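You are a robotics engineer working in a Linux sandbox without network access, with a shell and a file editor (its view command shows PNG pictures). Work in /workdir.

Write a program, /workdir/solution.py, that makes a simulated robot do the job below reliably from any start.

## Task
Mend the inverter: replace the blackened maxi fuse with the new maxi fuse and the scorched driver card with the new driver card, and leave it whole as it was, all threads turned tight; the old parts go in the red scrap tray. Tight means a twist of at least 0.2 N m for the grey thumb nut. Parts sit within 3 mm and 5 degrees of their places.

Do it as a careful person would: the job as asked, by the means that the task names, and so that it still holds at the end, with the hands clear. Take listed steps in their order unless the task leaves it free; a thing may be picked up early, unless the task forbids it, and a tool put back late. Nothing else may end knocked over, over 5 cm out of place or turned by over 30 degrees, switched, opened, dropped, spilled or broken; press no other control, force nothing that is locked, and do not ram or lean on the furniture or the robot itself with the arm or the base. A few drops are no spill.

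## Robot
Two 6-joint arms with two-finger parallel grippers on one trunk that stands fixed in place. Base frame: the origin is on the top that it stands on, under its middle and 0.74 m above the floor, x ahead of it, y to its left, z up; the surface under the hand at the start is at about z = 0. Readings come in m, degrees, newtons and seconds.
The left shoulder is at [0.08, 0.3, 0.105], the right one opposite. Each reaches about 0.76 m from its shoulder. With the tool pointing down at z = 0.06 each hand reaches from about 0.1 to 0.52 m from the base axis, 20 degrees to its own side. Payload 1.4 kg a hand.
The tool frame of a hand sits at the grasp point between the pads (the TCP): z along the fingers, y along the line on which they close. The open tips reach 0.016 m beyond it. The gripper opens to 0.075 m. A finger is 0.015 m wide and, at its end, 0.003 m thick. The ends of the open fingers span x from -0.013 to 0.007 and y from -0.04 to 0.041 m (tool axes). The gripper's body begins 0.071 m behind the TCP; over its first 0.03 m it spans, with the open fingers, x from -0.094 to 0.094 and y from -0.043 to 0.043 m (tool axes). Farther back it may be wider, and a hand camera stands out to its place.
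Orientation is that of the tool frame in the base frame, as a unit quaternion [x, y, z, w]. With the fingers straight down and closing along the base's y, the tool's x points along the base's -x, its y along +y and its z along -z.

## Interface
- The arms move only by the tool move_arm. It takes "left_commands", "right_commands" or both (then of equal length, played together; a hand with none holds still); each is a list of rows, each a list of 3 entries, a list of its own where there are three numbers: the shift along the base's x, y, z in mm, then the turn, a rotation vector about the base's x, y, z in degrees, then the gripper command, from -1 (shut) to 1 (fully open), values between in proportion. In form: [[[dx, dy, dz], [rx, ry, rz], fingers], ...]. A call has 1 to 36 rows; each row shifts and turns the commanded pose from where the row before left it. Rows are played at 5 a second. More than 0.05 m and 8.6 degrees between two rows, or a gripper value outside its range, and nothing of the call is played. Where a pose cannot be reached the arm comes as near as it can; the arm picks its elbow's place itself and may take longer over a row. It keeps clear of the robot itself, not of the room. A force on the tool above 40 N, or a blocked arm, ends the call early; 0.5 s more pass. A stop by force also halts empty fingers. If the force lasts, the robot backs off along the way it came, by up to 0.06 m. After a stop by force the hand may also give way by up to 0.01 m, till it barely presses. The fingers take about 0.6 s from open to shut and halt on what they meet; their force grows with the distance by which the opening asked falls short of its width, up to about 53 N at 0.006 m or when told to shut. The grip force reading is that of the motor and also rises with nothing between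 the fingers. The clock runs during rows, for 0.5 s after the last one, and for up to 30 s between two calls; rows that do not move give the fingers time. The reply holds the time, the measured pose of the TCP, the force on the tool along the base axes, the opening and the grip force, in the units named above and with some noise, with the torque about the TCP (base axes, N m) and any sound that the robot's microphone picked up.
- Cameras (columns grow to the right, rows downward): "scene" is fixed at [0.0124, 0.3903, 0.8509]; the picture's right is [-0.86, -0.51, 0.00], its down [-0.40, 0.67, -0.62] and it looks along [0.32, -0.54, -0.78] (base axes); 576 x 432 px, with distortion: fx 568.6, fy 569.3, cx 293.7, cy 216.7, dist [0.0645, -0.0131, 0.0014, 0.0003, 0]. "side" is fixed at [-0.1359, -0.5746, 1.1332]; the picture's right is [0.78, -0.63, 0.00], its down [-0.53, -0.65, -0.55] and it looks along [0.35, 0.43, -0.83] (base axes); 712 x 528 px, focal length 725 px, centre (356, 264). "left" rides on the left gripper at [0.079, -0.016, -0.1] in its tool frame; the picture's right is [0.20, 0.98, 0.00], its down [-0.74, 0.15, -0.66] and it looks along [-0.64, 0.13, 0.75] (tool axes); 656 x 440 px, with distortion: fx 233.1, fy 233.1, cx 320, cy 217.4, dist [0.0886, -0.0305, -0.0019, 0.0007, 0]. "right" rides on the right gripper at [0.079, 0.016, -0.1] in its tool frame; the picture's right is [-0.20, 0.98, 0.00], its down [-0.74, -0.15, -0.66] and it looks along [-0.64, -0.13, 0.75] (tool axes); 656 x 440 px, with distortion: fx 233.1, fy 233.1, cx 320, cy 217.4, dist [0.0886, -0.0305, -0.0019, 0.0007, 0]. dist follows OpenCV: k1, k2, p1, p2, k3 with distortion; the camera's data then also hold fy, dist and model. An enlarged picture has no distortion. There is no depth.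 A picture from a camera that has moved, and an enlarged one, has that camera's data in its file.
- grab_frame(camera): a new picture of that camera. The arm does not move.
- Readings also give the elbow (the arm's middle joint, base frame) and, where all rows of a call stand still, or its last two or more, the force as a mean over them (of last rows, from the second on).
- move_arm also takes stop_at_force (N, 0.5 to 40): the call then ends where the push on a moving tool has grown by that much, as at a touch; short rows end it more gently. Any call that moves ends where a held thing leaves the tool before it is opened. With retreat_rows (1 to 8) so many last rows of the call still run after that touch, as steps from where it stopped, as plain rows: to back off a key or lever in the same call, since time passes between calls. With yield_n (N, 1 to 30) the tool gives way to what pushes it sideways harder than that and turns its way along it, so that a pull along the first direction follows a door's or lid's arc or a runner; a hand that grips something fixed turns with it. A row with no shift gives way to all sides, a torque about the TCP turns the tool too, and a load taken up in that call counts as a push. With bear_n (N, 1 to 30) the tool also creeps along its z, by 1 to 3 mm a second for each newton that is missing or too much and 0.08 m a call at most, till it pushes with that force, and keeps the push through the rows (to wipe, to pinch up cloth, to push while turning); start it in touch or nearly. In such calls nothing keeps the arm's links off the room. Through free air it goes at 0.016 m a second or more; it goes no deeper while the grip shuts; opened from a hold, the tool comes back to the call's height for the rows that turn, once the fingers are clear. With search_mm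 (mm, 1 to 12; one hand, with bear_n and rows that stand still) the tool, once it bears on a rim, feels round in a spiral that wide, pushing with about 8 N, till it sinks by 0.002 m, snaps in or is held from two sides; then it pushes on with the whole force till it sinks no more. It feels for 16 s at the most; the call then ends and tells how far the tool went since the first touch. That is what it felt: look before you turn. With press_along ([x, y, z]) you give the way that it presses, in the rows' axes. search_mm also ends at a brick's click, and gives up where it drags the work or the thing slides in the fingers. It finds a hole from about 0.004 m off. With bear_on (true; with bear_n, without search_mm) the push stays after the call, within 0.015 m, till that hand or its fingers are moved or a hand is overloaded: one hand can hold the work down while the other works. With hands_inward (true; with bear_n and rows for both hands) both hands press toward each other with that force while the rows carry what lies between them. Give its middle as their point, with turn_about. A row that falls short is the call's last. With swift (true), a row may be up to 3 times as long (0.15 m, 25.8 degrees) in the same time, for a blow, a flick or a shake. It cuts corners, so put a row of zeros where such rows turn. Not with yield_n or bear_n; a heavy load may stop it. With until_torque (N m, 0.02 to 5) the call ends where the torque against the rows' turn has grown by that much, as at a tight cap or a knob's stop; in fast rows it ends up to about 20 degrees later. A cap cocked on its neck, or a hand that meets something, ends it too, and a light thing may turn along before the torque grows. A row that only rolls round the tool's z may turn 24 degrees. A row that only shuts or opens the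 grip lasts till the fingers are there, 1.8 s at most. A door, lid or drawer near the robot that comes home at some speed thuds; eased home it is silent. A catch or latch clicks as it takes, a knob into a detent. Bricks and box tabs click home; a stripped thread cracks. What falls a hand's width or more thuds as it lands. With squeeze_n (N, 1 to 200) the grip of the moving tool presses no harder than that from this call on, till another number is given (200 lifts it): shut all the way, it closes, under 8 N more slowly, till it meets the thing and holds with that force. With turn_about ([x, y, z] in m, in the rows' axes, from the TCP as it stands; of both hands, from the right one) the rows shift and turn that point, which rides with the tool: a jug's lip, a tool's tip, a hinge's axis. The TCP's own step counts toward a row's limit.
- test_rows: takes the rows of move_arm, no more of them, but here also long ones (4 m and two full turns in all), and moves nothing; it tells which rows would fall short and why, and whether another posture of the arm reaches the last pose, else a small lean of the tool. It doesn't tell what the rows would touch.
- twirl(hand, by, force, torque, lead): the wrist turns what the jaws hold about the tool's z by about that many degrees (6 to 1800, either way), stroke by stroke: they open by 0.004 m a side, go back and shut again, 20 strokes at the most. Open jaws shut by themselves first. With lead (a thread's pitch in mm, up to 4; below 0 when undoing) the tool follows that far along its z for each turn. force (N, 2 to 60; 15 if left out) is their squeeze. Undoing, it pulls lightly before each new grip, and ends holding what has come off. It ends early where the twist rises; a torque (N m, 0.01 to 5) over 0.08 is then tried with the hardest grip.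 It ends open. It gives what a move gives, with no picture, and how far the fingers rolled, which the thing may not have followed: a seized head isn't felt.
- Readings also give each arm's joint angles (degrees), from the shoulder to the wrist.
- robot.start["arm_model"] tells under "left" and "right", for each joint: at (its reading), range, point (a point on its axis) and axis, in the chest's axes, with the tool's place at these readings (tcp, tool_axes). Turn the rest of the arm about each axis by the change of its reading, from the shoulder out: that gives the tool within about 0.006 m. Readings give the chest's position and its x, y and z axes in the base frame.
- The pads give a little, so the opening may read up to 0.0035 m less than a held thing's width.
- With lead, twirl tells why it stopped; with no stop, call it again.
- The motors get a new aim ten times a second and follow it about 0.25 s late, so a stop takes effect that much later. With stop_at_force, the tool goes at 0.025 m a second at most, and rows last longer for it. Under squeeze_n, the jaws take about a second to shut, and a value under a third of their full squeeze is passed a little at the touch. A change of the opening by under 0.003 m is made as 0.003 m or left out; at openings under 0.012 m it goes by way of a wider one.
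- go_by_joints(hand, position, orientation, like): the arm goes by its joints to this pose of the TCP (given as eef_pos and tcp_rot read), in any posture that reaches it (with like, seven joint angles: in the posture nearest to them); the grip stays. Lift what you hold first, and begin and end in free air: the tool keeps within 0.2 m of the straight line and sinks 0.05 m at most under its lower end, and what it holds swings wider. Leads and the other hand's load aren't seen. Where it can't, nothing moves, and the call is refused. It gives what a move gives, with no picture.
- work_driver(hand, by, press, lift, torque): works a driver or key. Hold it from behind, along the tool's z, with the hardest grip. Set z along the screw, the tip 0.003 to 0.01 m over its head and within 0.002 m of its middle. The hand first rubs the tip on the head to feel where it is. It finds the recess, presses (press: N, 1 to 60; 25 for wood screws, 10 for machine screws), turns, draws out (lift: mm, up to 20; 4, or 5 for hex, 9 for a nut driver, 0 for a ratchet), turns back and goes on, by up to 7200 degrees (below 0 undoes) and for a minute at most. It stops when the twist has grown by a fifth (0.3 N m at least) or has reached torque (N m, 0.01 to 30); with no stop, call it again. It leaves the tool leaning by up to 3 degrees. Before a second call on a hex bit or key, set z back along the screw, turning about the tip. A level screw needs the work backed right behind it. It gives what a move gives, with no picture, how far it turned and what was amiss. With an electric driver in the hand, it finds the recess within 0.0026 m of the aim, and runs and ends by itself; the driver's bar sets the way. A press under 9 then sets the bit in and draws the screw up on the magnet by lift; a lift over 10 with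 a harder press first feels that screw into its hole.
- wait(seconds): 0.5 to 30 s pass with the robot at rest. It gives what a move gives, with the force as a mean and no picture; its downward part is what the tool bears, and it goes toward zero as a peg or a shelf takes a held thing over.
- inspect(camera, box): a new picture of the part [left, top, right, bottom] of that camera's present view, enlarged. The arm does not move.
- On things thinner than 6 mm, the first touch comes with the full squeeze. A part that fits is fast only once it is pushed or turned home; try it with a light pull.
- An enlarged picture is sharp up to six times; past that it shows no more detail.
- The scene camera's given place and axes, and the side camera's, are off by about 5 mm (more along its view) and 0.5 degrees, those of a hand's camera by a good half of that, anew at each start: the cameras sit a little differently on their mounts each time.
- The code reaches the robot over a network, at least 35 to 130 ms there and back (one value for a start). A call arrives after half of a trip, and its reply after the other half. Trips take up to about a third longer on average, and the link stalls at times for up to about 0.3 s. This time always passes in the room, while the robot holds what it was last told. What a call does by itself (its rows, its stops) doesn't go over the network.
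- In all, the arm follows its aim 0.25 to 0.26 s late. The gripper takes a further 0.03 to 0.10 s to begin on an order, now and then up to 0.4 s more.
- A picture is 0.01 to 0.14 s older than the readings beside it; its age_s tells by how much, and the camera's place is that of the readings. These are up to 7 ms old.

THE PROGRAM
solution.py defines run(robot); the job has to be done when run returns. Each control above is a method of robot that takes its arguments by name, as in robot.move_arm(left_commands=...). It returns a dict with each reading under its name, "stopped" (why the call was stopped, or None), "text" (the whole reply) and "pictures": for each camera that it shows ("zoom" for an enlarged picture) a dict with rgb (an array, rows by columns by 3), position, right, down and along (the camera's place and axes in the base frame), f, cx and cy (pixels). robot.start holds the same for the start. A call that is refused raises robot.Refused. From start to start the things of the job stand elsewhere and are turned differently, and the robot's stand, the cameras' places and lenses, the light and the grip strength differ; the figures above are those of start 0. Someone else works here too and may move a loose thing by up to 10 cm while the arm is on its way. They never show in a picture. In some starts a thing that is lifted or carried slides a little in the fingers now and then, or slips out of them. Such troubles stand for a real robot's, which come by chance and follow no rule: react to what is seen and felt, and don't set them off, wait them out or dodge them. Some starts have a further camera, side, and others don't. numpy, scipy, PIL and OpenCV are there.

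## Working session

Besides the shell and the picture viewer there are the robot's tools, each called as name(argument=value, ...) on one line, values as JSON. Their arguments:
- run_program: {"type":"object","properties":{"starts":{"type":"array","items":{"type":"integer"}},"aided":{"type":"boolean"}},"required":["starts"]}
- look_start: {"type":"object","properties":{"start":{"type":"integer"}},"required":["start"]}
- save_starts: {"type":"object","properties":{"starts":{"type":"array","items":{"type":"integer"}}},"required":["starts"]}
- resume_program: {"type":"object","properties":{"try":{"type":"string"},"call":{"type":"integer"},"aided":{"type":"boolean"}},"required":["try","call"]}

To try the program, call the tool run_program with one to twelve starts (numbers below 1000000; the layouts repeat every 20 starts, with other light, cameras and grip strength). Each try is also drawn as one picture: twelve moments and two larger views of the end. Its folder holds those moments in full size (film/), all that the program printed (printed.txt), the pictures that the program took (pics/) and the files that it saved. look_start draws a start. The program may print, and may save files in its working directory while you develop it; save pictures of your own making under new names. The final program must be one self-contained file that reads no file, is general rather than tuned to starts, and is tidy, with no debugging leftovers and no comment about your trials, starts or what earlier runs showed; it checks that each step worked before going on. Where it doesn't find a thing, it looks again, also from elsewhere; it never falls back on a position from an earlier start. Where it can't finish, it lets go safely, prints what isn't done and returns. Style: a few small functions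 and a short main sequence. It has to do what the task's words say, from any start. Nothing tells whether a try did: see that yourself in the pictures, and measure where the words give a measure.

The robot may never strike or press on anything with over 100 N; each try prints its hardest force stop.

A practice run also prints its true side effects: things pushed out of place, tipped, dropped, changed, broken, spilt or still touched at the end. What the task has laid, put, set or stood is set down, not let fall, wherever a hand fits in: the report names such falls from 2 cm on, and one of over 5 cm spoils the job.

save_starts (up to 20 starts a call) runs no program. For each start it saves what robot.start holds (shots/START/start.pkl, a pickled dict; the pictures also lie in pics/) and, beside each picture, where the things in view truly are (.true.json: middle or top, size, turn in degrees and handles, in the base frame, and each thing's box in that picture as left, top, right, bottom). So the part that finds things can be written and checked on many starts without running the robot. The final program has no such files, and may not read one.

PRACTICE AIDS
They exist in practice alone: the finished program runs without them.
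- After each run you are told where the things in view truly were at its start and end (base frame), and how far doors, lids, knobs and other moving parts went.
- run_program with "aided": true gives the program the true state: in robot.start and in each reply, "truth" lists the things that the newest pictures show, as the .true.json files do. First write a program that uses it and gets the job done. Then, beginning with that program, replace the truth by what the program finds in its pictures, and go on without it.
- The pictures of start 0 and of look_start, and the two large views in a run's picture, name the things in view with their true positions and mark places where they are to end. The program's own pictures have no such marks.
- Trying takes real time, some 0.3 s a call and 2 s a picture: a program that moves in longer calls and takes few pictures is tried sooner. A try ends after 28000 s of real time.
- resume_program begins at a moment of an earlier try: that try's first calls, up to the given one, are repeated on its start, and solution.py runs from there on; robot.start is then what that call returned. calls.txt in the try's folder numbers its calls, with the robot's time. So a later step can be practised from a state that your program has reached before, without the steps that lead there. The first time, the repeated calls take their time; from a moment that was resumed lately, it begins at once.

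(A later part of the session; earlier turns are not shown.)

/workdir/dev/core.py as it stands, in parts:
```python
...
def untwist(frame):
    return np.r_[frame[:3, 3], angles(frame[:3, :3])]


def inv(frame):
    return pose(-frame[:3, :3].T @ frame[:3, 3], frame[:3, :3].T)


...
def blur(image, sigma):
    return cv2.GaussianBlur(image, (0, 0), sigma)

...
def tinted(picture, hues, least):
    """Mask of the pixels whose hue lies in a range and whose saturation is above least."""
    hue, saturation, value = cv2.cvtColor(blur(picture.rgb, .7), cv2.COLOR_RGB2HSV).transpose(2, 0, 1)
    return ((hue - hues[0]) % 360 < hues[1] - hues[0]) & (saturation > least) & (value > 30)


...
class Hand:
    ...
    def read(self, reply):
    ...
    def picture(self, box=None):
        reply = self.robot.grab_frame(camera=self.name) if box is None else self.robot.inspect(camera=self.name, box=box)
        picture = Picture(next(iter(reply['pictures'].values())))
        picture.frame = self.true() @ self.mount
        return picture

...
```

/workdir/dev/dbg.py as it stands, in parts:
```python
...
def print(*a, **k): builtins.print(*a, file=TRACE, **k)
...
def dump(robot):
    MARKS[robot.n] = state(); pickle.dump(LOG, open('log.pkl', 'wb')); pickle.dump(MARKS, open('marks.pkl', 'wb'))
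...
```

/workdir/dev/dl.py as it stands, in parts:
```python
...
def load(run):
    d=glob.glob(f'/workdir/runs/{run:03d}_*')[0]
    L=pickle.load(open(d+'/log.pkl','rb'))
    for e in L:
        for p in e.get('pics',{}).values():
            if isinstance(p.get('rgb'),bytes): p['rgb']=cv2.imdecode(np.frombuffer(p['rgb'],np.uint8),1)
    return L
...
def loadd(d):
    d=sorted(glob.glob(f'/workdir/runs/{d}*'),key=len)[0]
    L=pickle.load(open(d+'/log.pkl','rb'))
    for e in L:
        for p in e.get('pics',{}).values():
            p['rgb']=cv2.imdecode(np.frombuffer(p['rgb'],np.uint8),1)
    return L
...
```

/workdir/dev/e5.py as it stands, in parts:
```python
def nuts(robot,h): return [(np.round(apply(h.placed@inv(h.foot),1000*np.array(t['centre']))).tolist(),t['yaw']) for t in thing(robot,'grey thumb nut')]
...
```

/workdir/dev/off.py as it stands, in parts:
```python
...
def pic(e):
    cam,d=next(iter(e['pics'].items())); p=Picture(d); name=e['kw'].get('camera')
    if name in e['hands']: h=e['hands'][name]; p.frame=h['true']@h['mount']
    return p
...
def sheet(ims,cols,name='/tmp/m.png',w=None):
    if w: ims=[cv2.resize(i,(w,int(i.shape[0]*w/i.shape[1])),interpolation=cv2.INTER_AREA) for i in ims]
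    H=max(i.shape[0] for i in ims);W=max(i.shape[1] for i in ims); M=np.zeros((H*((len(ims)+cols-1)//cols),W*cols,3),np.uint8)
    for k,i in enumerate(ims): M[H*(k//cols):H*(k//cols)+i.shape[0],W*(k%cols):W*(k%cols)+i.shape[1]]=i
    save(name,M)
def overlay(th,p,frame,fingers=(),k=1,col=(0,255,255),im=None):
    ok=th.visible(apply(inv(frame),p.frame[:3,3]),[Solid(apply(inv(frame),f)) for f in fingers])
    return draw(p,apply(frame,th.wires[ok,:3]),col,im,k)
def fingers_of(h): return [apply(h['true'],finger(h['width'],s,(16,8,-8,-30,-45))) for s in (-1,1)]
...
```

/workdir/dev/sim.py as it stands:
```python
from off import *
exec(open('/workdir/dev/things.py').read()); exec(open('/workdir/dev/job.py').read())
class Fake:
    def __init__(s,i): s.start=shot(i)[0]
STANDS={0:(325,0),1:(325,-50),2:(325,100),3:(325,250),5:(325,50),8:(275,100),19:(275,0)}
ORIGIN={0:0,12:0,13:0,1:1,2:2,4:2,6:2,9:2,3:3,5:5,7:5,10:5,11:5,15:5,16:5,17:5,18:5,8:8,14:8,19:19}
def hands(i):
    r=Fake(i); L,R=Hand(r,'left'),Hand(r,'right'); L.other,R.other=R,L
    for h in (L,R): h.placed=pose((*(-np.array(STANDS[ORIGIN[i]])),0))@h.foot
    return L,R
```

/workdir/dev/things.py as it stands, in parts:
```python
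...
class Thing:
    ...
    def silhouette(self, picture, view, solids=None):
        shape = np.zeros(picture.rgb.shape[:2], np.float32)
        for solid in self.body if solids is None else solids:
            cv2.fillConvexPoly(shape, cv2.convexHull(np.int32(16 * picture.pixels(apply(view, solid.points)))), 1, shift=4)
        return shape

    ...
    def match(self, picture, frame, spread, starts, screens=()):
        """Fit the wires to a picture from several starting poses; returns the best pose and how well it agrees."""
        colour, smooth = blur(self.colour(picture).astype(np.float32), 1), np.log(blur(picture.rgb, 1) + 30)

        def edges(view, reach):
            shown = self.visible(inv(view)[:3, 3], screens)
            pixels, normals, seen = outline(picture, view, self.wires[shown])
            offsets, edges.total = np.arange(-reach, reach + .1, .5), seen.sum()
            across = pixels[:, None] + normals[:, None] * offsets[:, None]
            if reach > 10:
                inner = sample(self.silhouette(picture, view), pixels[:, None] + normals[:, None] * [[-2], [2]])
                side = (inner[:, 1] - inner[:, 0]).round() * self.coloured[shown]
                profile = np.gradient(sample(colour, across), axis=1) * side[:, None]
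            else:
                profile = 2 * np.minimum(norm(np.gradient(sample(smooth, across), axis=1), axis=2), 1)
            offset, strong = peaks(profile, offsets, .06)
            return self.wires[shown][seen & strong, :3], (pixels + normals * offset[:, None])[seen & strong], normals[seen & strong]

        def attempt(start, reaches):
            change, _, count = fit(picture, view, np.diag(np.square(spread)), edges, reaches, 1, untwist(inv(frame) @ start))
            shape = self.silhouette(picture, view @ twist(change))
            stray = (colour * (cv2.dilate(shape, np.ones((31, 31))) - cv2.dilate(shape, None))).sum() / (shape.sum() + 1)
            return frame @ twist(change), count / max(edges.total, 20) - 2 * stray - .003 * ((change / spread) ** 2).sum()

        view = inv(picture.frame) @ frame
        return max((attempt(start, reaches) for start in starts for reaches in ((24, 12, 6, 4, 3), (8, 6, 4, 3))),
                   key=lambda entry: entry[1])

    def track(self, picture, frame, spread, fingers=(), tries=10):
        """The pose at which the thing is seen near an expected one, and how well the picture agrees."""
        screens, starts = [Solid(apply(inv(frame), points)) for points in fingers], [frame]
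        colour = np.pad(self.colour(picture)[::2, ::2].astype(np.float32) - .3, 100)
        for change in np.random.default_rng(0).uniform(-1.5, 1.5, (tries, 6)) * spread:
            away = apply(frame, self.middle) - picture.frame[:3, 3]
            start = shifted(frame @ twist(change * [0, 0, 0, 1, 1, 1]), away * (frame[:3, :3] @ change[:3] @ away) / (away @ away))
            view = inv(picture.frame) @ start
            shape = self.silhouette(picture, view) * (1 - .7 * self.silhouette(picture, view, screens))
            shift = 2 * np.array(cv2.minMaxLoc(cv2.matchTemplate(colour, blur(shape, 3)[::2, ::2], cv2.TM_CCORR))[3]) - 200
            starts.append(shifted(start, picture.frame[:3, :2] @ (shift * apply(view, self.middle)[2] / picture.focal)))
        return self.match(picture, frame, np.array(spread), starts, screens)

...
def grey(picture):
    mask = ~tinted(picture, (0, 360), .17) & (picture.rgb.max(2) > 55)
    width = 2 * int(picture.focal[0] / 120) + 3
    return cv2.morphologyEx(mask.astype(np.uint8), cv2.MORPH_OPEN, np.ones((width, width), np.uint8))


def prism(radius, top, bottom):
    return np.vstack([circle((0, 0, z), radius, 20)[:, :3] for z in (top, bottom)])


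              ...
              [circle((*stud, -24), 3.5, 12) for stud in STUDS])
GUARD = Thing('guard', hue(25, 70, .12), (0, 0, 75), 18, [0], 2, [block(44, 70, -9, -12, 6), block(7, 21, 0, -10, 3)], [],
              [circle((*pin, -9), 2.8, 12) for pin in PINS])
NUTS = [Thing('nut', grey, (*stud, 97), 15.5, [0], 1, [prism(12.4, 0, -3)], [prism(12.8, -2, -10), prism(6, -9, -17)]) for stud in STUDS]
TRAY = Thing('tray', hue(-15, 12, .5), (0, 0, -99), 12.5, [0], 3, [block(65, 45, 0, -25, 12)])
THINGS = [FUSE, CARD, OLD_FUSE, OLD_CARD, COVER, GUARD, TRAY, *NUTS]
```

```bash
cd /workdir; grep -n "====" runs/019_start19/trace.txt; awk '/step 2/,/step 3/' runs/019_start19/trace.txt | cut -c1-170 | head -64; sed -n 100,125p runs/019_start19/calls.txt | cut -c1-150
```

```text
20:==== mark 25 step 0 look round t=21
35:==== mark 45 step 1 take a nut off t=41
91:==== mark 118 step 2 take a nut off t=174
146:==== mark 198 step 3 take a nut off t=310
203:==== mark 280 step 4 take a nut off t=453
260:==== mark 386 step 5 take the cover off t=620
279:==== mark 408 step 6 take the guard off t=656
297:==== mark 433 end t=690
==== mark 118 step 2 take a nut off t=174
119 travel l p[ 48.2  87.6 139.2] e[-1.2  0.3 -0.6][-0.1  0.1 -0.2] F [ 5.6 -3.8  2.6] lag [ 0.4 -1.1  0.3 -0.4 -0.4 -0.4] w 42.6 0.0
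120 fix l 175 [-0.3  0.2  0.4 -0.2  0.  -0.1]
122 fix l 193 [-0.1 -1.2 -0.1 -0.1 -0.2 -0.1]
122 settle True l p[ 53.   87.5 123.7] e[ 0.2  0.6 -0. ][-0.4 -0.3  0.3] F [-4.6  2.  -2.7] lag [-0.5  0.9 -1.2  1.  -0.7 -0.9] w 42.6 0.0
123 glide l p[53.1 86.9 99.3] e[ 0.3 -0.1 -0.4][-0.  -0.1 -0.2] F [ 1.1 -0.9  1.9] lag [ 0.4  0.8  0.5 -0.3  0.5 -0.5] w 42.6 0.2
123 settle True l p[53.1 86.9 99.3] e[ 0.3 -0.1 -0.4][-0.  -0.1 -0.2] F [ 1.1 -0.9  1.9] lag [ 0.4  0.8  0.5 -0.3  0.5 -0.5] w 42.6 0.2
124 jaws 22 l p[53.2 86.7 99. ] F [0.2 0.6 3.2] lag [ 0.3  0.9  0.4 -0.2  0.5 -0.5] w 24.9 30.4
125 push [0. 0. 6.] l p[ 49.9  84.9 101.3] F [ -2.3   1.7 -10.1] lag [ 0.  -1.6 -2.6  1.6  0.5  1.1] w 24.9 30.5
126 jaws 44 l p[ 53.6  82.4 110.8] F [-0.7  0.1 -2.1] lag [ 0.2 -1.1 -1.   0.8  0.4  0.7] w 43.8 0.2
130 settle True l p[ 52.5  86.8 100.2] e[-0.3 -0.1 -0.2][ 0.1 -0.5  0.2] F [-0.1 -0.6 -3.9] lag [-0.1 -1.5 -1.   0.4  0.4  0.5] w 43.8 0.0
131 jaws 22 l p[ 52.6  86.8 100.3] F [-0.2 -1.   0.5] lag [-0.1 -1.5 -1.   0.4  0.4  0.5] w 24.9 29.8
132 push [0. 0. 6.] l p[ 49.7  85.6 102.1] F [-4.2  4.3 -9.4] lag [ 0.  -1.4 -3.   1.6  0.3  1. ] w 24.9 29.3
133 jaws 44 l p[ 55.1  81.3 111. ] F [ 0.   1.  -2.3] lag [ 0.1 -1.2 -1.1  1.1  0.4  0.5] w 43.8 0.1
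138 settle True l p[ 53.1  87.  100.2] e[ 0.2  0.1 -0.8][ 0.  -0.1  0.5] F [-3.1  1.8 -0.3] lag [-0.3  0.6 -0.1  0.2  0.4  0.4] w 43.8 0.0
139 jaws 22 l p[53.  87.4 99.9] F [-4.1  0.6  0.2] lag [-0.3  0.7 -0.2  0.3  0.3  0.3] w 24.9 30.7
140 push [0. 0. 6.] l p[ 49.5  85.7 102. ] F [ -4.9   3.2 -10.3] lag [-0.1 -1.5 -3.   1.8  0.5  1.1] w 24.9 30.8
141 jaws 44 l p[ 53.   83.  111.3] F [-0.3 -0.4 -3.4] lag [-0.  -0.9 -1.6  1.3  0.6  0.5] w 43.8 0.0
146 settle True l p[ 53.9  86.1 101.8] e[ 1.1 -0.9  0.2][-0.  -0.3  0.3] F [-4.1  4.3 -3.3] lag [ 0.5  0.7 -1.1  0.2  0.6  0.3] w 43.8 0.0
147 jaws 22 l p[ 53.2  86.7 101.9] F [-5.6  5.1  0.9] lag [ 0.4  0.6 -1.  -0.1  0.2  0.1] w 24.9 31.9
148 push [0. 0. 6.] l p[ 49.9  85.6 103.5] F [-3.9  2.7 -8.7] lag [ 0.  -1.5 -3.   1.5  0.5  1.2] w 24.9 31.8
149 jaws 44 l p[ 54.5  81.8 113.4] F [ 0.1  0.8 -3.4] lag [-0.  -1.3 -1.   0.7  0.5  0.3] w 43.8 0.0
152 settle True l p[ 53.1  87.4 100.9] e[ 0.2  0.4 -1.4][-0.  -0.1  0.8] F [ 1.1 -1.9 -2. ] lag [-0.4 -1.4 -0.7  0.4  0.4  0.3] w 43.8 0.0
153 jaws 22 l p[ 53.2  87.4 101.3] F [ 3.  -3.3  0.1] lag [-0.4 -1.5 -0.6  0.3  0.3  0.3] w 24.9 27.5
154 push [0. 0. 6.] l p[ 50.   86.2 102.9] F [ -5.1   3.4 -10.2] lag [-0.2 -1.4 -3.   1.8  0.4  0.8] w 24.9 27.9
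155 jaws 44 l p[ 53.8  83.4 111.4] F [-0.2 -0.9 -2.8] lag [-0.1 -1.1 -1.3  1.   0.4  0.2] w 43.8 0.0
158 settle True l p[ 52.5  87.3 101.7] e[-0.3  0.3 -1.1][ 0.3 -0.1  0.6] F [ 1.   0.4 -3.1] lag [ 0.2 -1.4 -0.8  0.3  0.4  0.3] w 43.8 0.0
159 jaws 22 l p[ 52.8  87.  102. ] F [ 1.8 -0.9 -0.1] lag [ 0.2 -1.4 -0.8  0.4  0.4  0.4] w 24.9 31.4
160 push [0. 0. 6.] l p[ 49.5  85.8 103.3] F [-4.9  3.2 -9.1] lag [ 0.1 -1.5 -2.9  1.6  0.8  0.9] w 24.9 32.0
161 jaws 44 l p[ 54.7  82.2 112.3] F [ 0.8 -0.9 -1.6] lag [ 0.  -1.4 -0.9  0.9  0.6  0.4] w 43.8 0.1
165 settle True l p[ 52.3  87.4 104. ] e[-0.6  0.5  0.5][-0.  -0.5  0.6] F [ 2.7 -0.6 -1.7] lag [ 0.3 -1.2 -0.9  0.4  0.4  0.2] w 43.8 0.2
166 jaws 22 l p[ 52.4  87.2 104.1] F [ 3.2 -1.7  0.8] lag [ 0.3 -1.1 -1.   0.5  0.4  0.1] w 24.9 30.5
167 push [0. 0. 6.] l p[ 50.2  86.6 105.4] F [-3.6  2.3 -8.6] lag [-0.1 -1.4 -2.8  1.4  0.2  1.1] w 24.9 30.9
168 jaws 44 l p[ 54.6  82.8 112.7] F [-0.7  0.1 -2.2] lag [-0.1 -1.1 -1.5  1.2  0.3  0.4] w 43.8 0.1
172 settle True l p[ 52.8  87.  105.2] e[-0.   0.1  1.1][-0.3 -0.4  0.7] F [ 5.1 -2.8  1.6] lag [-0.5 -1.5  0.3  0.3  0.4  0.5] w 43.8 0.2
173 jaws 22 l p[ 52.9  87.3 105.5] F [ 3.7 -3.2  1.5] lag [-0.4 -1.4  0.3  0.3  0.4  0.5] w 24.9 31.2
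174 push [0. 0. 6.] l p[ 50.5  87.  107.1] F [-3.9  3.1 -9.4] lag [-0.2 -1.5 -2.2  1.1  0.2  1.3] w 24.9 31.1
175 jaws 44 l p[ 55.1  83.4 113.9] F [-0.3 -0.8 -3. ] lag [-0.2 -1.6 -0.6  0.6  0.2  0.5] w 43.8 0.1
178 settle True l p[ 52.8  87.5 103.7] e[-0.   0.5 -1. ][ 0.  -0.2  0.5] F [ 5.1 -4.1  2.3] lag [-0.3 -1.4  0.6  0.3  0.5  0.5] w 43.8 0.1
179 jaws 22 l p[ 52.5  87.8 103.7] F [ 3.6 -3.7 -0.5] lag [-0.3 -1.4  0.5  0.4  0.5  0.3] w 24.9 31.1
180 push [0. 0. 6.] l p[ 50.   86.2 105.2] F [-3.9  3.  -8.6] lag [-0.1 -1.5 -2.8  1.7  0.4  1.1] w 24.9 31.0
181 jaws 44 l p[ 54.4  83.1 112.9] F [-1.4  0.  -4.1] lag [-0.1 -1.5 -1.   0.9  0.3  0.2] w 43.8 0.0
184 settle True l p[ 52.7  86.7 105.7] e[-0.1 -0.3  0.4][-0.3 -0.3  0.2] F [ 1.4 -1.9  0.2] lag [-0.4 -1.3 -0.6  0.4  0.5  0.4] w 43.8 0.2
185 jaws 22 l p[ 52.7  86.8 105.7] F [-0.1 -1.3 -0.3] lag [-0.4 -1.3 -0.6  0.3  0.4  0.3] w 24.9 32.1
186 push [0. 0. 6.] l p[ 54.5  85.9 112.6] F [-1.1  0.8 -3.9] lag [-0.3 -1.2 -1.6  1.3 -0.5  0.8] w 24.9 31.5
187 jaws 20 l p[ 54.6  86.  113.8] F [-1.1  1.3 -2.9] lag [-0.3 -1.3 -1.3  0.8 -0.5  0.1] w 24.9 53.0
188 glide l p[ 55.7  84.9 130.1] e[ 1.1 -1.1 -7.9][ 0.5  0.6 -0. ] F [-1.3 -0.6 -2.5] lag [-0.5 -1.8 -1.2  1.3 -0.3 -0.4] w 24.9 53.1
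chose gap 12.0 46 yaw -33 pitch 15 [148.3  57.1  27.7] (array([150.,  56.,  25.]),)
191 travel l p[148.   55.9  42.4] e[-0.3 -1.  -2.6][-0.   0.1  0.2] F [ 1.2 -0.4  2.6] lag [ 0.3  0.6  0.5 -0.2 -0.6 -0.9] w 24.9 52.4
192 fix l 128 [-0.1  0.9  0.5 -0.2  0.   0. ]
193 seen nut -0.01 [149.4  55.3  38.6   0.3   2.2 -33.7] change [-0.4  0.4  0.2] [ 1.   1.9 -1.1]
195 settle True l p[147.8  57.1  43.4] e[-0.4  0.1 -1.6][-0.3  0.   0.2] F [ 3.3 -3.  -1.5] lag [-0.4 -1.5 -0.6 -0.  -0.2 -0.5] w 24.9 53.5
196 glide l p[148.5  56.5  28.7] e[ 0.3 -0.4  1.8][-0.1  0.1  0.1] F [ 0.6 -0.3  4.5] lag [ 0.4  0.7  1.  -1.   0.7 -0.7] w 24.9 53.4
197 jaws 43 l p[148.4  56.6  28.7] F [ 0.1  0.7 -0.7] lag [ 0.5  0.9  0.8 -0.8  0.8 -0.6] w 42.9 0.1
198 glide l p[152.7  53.7 137.6] e[ 4.3 -2.9 -0.4][-1.  -1.5 -0. ] F [-7.9  4.9 -3.4] lag [-0.4  1.6 -2.3  3.1 -0.3 -0.6] w 42.9 0.0
==== mark 198 step 3 take a nut off t=310
100 143.7 s move_arm
101 146.9 s move_arm
102 148.0 s move_arm
103 151.0 s move_arm
104 152.2 s move_arm
105 153.5 s move_arm
106 156.7 s move_arm
107 158.0 s move_arm
108 159.0 s move_arm
109 161.7 s move_arm
110 164.2 s move_arm
111 164.3 s grab_frame
112 164.5 s inspect
113 166.0 s move_arm
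114 167.2 s move_arm
115 168.7 s move_arm
116 170.7 s move_arm
117 171.7 s move_arm
118 174.1 s move_arm
119 175.7 s move_arm
120 175.8 s grab_frame
121 178.7 s move_arm
122 178.8 s grab_frame
123 180.8 s move_arm
124 181.8 s move_arm
125 185.0 s move_arm
```

```bash
cd /workdir; export PYTHONPATH=$PYTHONPATH:/workdir/dev; cat > /tmp/a.py <<'E'
from sim import *
ims=[]
for run in ('019_start19','019_start1'):
    L=loadd(run)
    for e in L:
        if 'seen' in e and THINGS[e['seen'][0]].name in('nut','cover','guard'):
            th=THINGS[e['seen'][0]]; p=pic(e); p.frame=e['seen'][2]; h=e['hands'][e['kw']['camera']]
            im=overlay(th,p,e['seen'][1],fingers_of(h)); cv2.putText(im,f"{e['n']} {e['seen'][3]:.2f}",(5,30),0,1,(255,255,0),2); ims.append(im)
sheet(ims,4,w=500)
E
python3 /tmp/a.py
```

```text
(no output)
```

View /tmp/m.png

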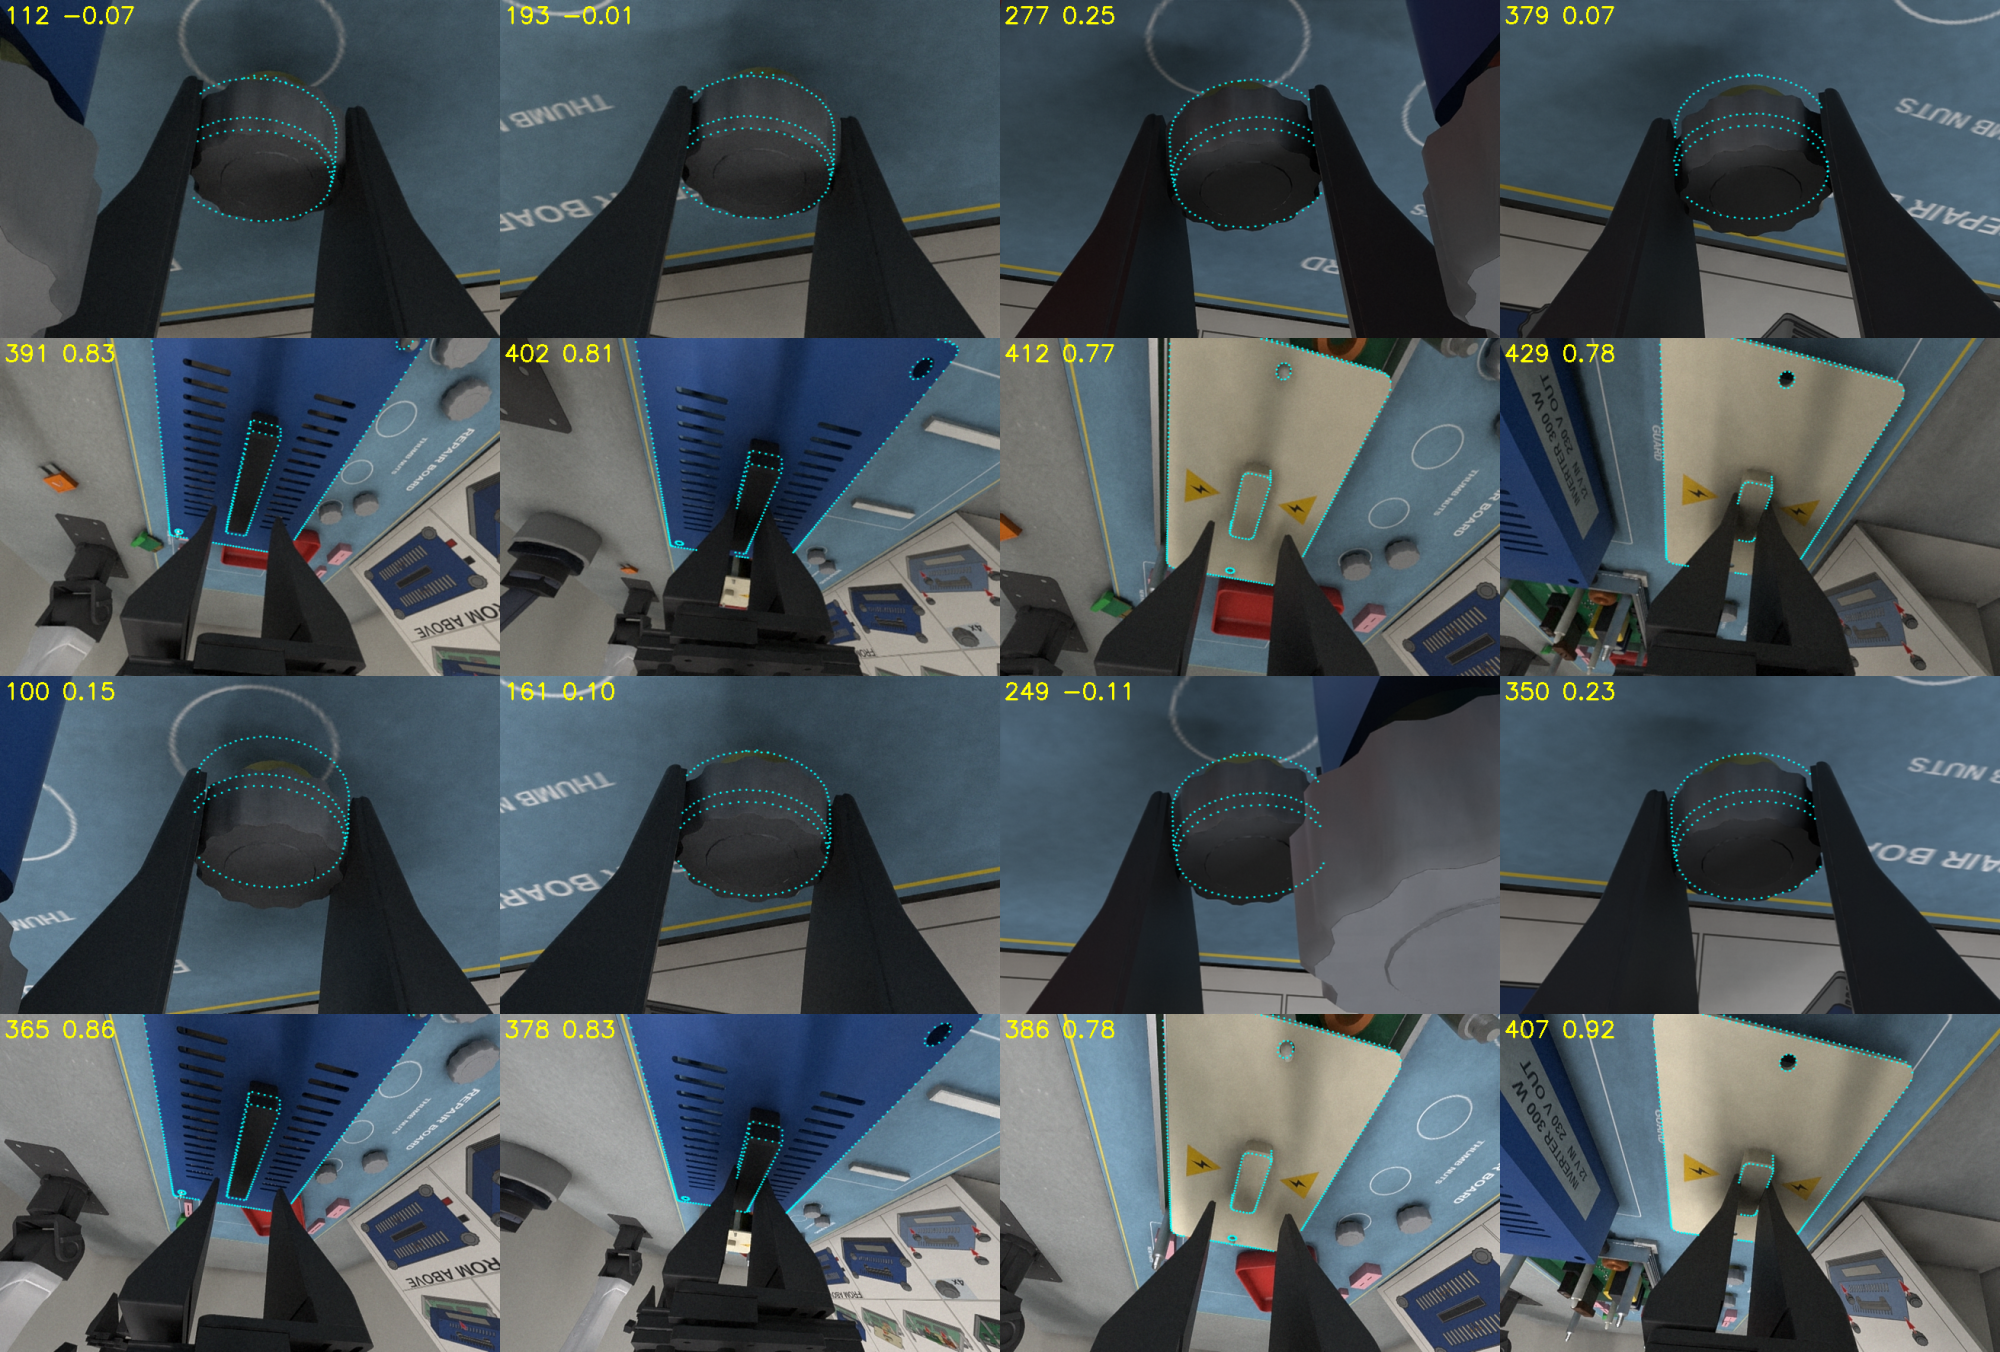

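```bash
cd /workdir; export PYTHONPATH=$PYTHONPATH:/workdir/dev; cat > /tmp/a.py <<'E'
from sim import *
import pickle
D=[]
for run in ('019_start19','019_start1'):
    L=loadd(run)
    for e in L:
        if 'seen' in e and THINGS[e['seen'][0]].name in('nut',): D.append(e)
pickle.dump(D,open('/tmp/nuts.pkl','wb'))
ims=[]
for e in D[:4]:
    p=pic(e); h,s,v=cv2.cvtColor(blur(p.rgb,1.5),cv2.COLOR_RGB2HSV).transpose(2,0,1)
    ims+= [np.clip(p.rgb*2.2,0,255).astype(np.uint8)[60:340,190:510], cv2.applyColorMap(np.clip(s*500,0,255).astype(np.uint8),cv2.COLORMAP_JET)[60:340,190:510,::-1],cv2.applyColorMap(np.clip(v*2.5,0,255).astype(np.uint8),cv2.COLORMAP_JET)[60:340,190:510,::-1]]
sheet(ims,6)
E
python3 /tmp/a.py
```

```text
(no output)
```

View /tmp/m.png

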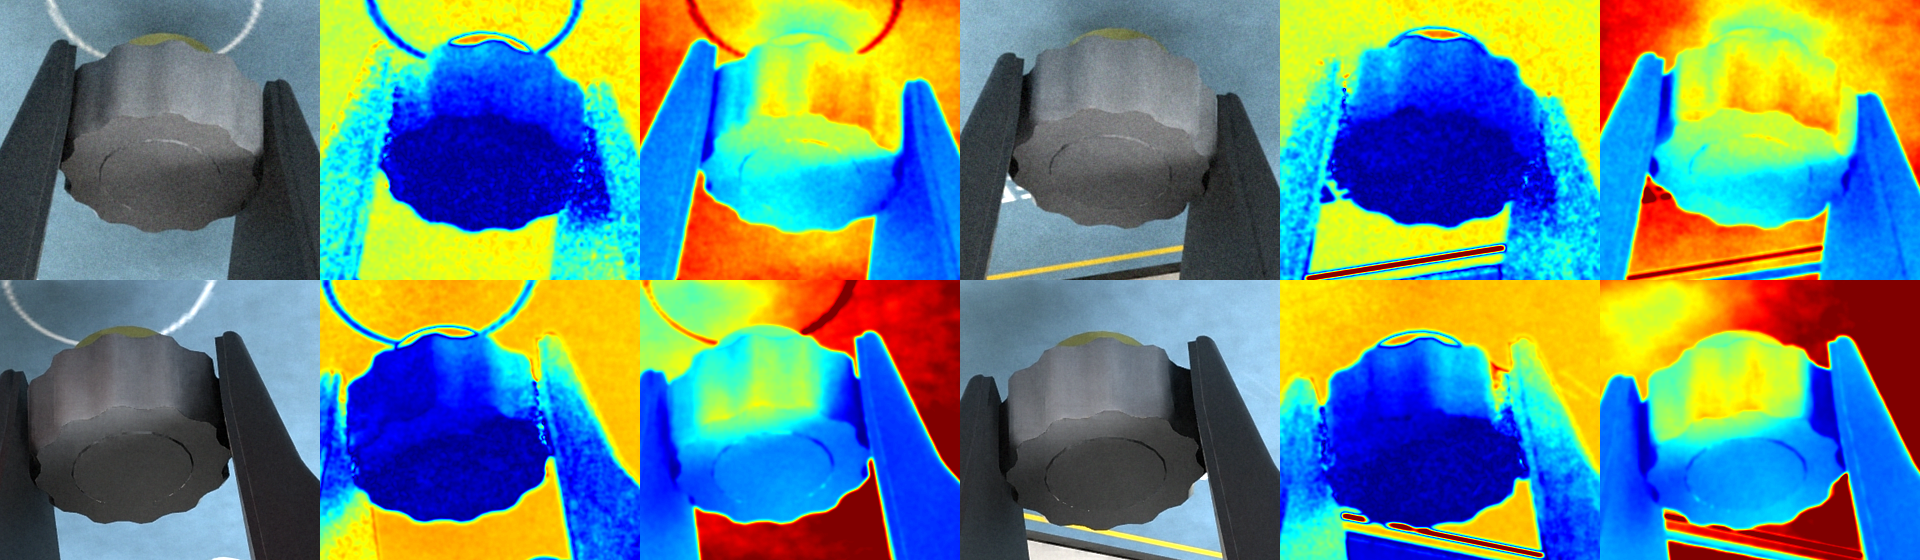

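```bash
cd /workdir; export PYTHONPATH=$PYTHONPATH:/workdir/dev; python3 - <<'E'
import re
s=open('dev/things.py').read()
s=s.replace("""        colour, smooth = blur(self.colour(picture).astype(np.float32), 1), np.log(blur(picture.rgb, 1) + 30)
""","""        view, smooth = inv(picture.frame) @ frame, np.log(blur(picture.rgb, 1) + 30)
        colour = blur(self.colour(picture).astype(np.float32), 1)
        in_the_open = colour * (1 - cv2.dilate(self.silhouette(picture, view, screens), np.ones((15, 15))))
""")
s=s.replace("stray = (colour * (cv2","stray = (in_the_open * (cv2")
s=s.replace("""        view = inv(picture.frame) @ frame
        return max(""","""        return max(""")
s=s.replace("""        colour = np.pad(self.colour(picture)[::2, ::2].astype(np.float32) - .3, 100)
""","""        hidden = self.silhouette(picture, inv(picture.frame) @ frame, screens)
        colour = np.pad(((self.colour(picture) - np.float32(.3)) * (1 - hidden))[::2, ::2], 100)
""")
s=s.replace("""            view = inv(picture.frame) @ start
            shape = self.silhouette(picture, view) * (1 - .7 * self.silhouette(picture, view, screens))
            shift = 2 * np.array(cv2.minMaxLoc(cv2.matchTemplate(colour, blur(shape, 3)[::2, ::2], cv2.TM_CCORR))[3]) - 200
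""","""            view = inv(picture.frame) @ start
            shape = blur(self.silhouette(picture, view), 3)[::2, ::2]
            shift = 2 * np.array(cv2.minMaxLoc(cv2.matchTemplate(colour, shape, cv2.TM_CCORR))[3]) - 200
""")
s=s.replace("mask = ~tinted(picture, (0, 360), .17) & (picture.rgb.max(2) > 55)","mask = np.ptp(blur(picture.rgb, 1), axis=2) < .18 * blur(picture.rgb, 1).max(2)")
s=s.replace("[prism(12.4, 0, -3)], [prism(12.8, -2, -10), prism(6, -9, -17)]","[prism(12.6, 0, -10)], [prism(6.5, -9, -17)]")
s=s.replace("(0, 0, 75), 18,","(0, 0, 75), 14,")
open('dev/things.py','w').write(s)
E
cat > /tmp/a.py <<'E'
from sim import *
D=pickle.load(open('/tmp/nuts.pkl','rb')); ims=[]
def shrink(p,k):
    p.rgb=cv2.resize(p.rgb,None,fx=1/k,fy=1/k,interpolation=cv2.INTER_AREA); p.size=np.array(p.rgb.shape[1::-1]); p.focal=p.focal/k; p.centre=(p.centre+.5)/k-.5
for e in D:
    th=NUTS[0]; h=e['hands'][e['kw']['camera']]; out=[]
    for k in (1,2):
        p=pic(e); p.frame=e['seen'][2]; shrink(p,k)
        for sp in ([3,3,3,3,3,3],[3,3,3,1.5,1.5,.1]):
            f,sc=th.track(p,e['seen'][4],sp,fingers_of(h),4); out.append((round(sc,2),untwist(inv(e['seen'][4])@f).round(1).tolist()))
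    print(e['n'],*out)
    im=overlay(th,p,f,fingers_of(h),2); ims.append(im)
sheet(ims,4,w=500)
E
python3 /tmp/a.py
```

```text
112 (np.float64(0.5), [-2.4, 2.0, 1.6, -0.1, 2.8, -0.8]) (np.float64(0.49), [-2.3, 2.0, 1.6, -0.1, 2.7, -0.0]) (np.float64(0.66), [-2.7, 2.0, 2.0, -0.7, 3.4, -0.5]) (np.float64(0.61), [-2.7, 1.9, 2.0, -0.2, 2.8, -0.0])
193 (np.float64(0.41), [-2.0, 1.1, 0.9, -0.6, 3.8, -0.3]) (np.float64(0.38), [-2.4, 1.0, 1.4, -1.2, 3.4, 0.0]) (np.float64(0.49), [-2.1, 1.0, 1.1, -0.8, 3.6, 0.4]) (np.float64(0.49), [-1.7, 1.2, 0.2, -0.1, 0.7, -0.0])
277 (np.float64(0.45), [-0.1, -1.2, 1.5, -1.3, 0.8, -1.1]) (np.float64(0.44), [-0.0, -1.2, 1.4, -1.0, 0.6, -0.0]) (np.float64(0.61), [-0.2, -1.2, 1.5, -1.3, 0.0, 0.0]) (np.float64(0.6), [-0.1, -1.2, 1.5, -0.9, 0.2, 0.0])
379 (np.float64(0.5), [0.0, 0.0, 2.5, -0.3, 0.0, 0.2]) (np.float64(0.5), [0.1, -0.0, 2.4, -0.3, -0.1, 0.0]) (np.float64(0.61), [0.1, -0.1, 2.9, 1.0, 2.5, 0.8]) (np.float64(0.6), [-0.1, 0.0, 3.1, -0.1, 2.5, 0.0])
100 (np.float64(0.49), [-0.6, 2.9, 2.9, 0.5, 2.7, 0.6]) (np.float64(0.49), [-0.8, 2.9, 3.0, 0.3, 2.6, 0.0]) (np.float64(0.64), [-0.8, 2.9, 3.1, 0.1, 2.9, 1.0]) (np.float64(0.61), [-0.8, 2.9, 3.0, -0.0, 2.5, 0.0])
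161 (np.float64(0.34), [-0.9, -0.2, 0.7, 1.1, -3.8, -0.6]) (np.float64(0.4), [-0.8, -0.1, 1.1, 0.3, -0.8, -0.0]) (np.float64(0.57), [-1.9, 0.2, 2.8, -2.2, 3.0, -0.2]) (np.float64(0.53), [-0.4, -0.5, 1.5, 0.1, 1.4, -0.0])
249 (np.float64(0.37), [-1.9, 0.5, 2.6, -2.8, 1.9, 0.7]) (np.float64(0.37), [-1.6, 0.4, 2.3, -2.1, 1.4, 0.0]) (np.float64(0.45), [-1.6, 0.2, 2.2, -1.9, 1.0, -0.4]) (np.float64(0.44), [-1.4, 0.2, 2.1, -1.6, 0.8, 0.0])
350 (np.float64(0.4), [0.6, -0.3, 0.4, -2.1, 0.6, 1.2]) (np.float64(0.3), [0.4, -0.2, 0.8, -1.5, 1.1, 0.0]) (np.float64(0.49), [0.3, -0.0, -0.1, -5.2, -3.3, 0.4]) (np.float64(0.45), [0.6, -0.4, 0.4, -2.1, 0.1, 0.0])
```

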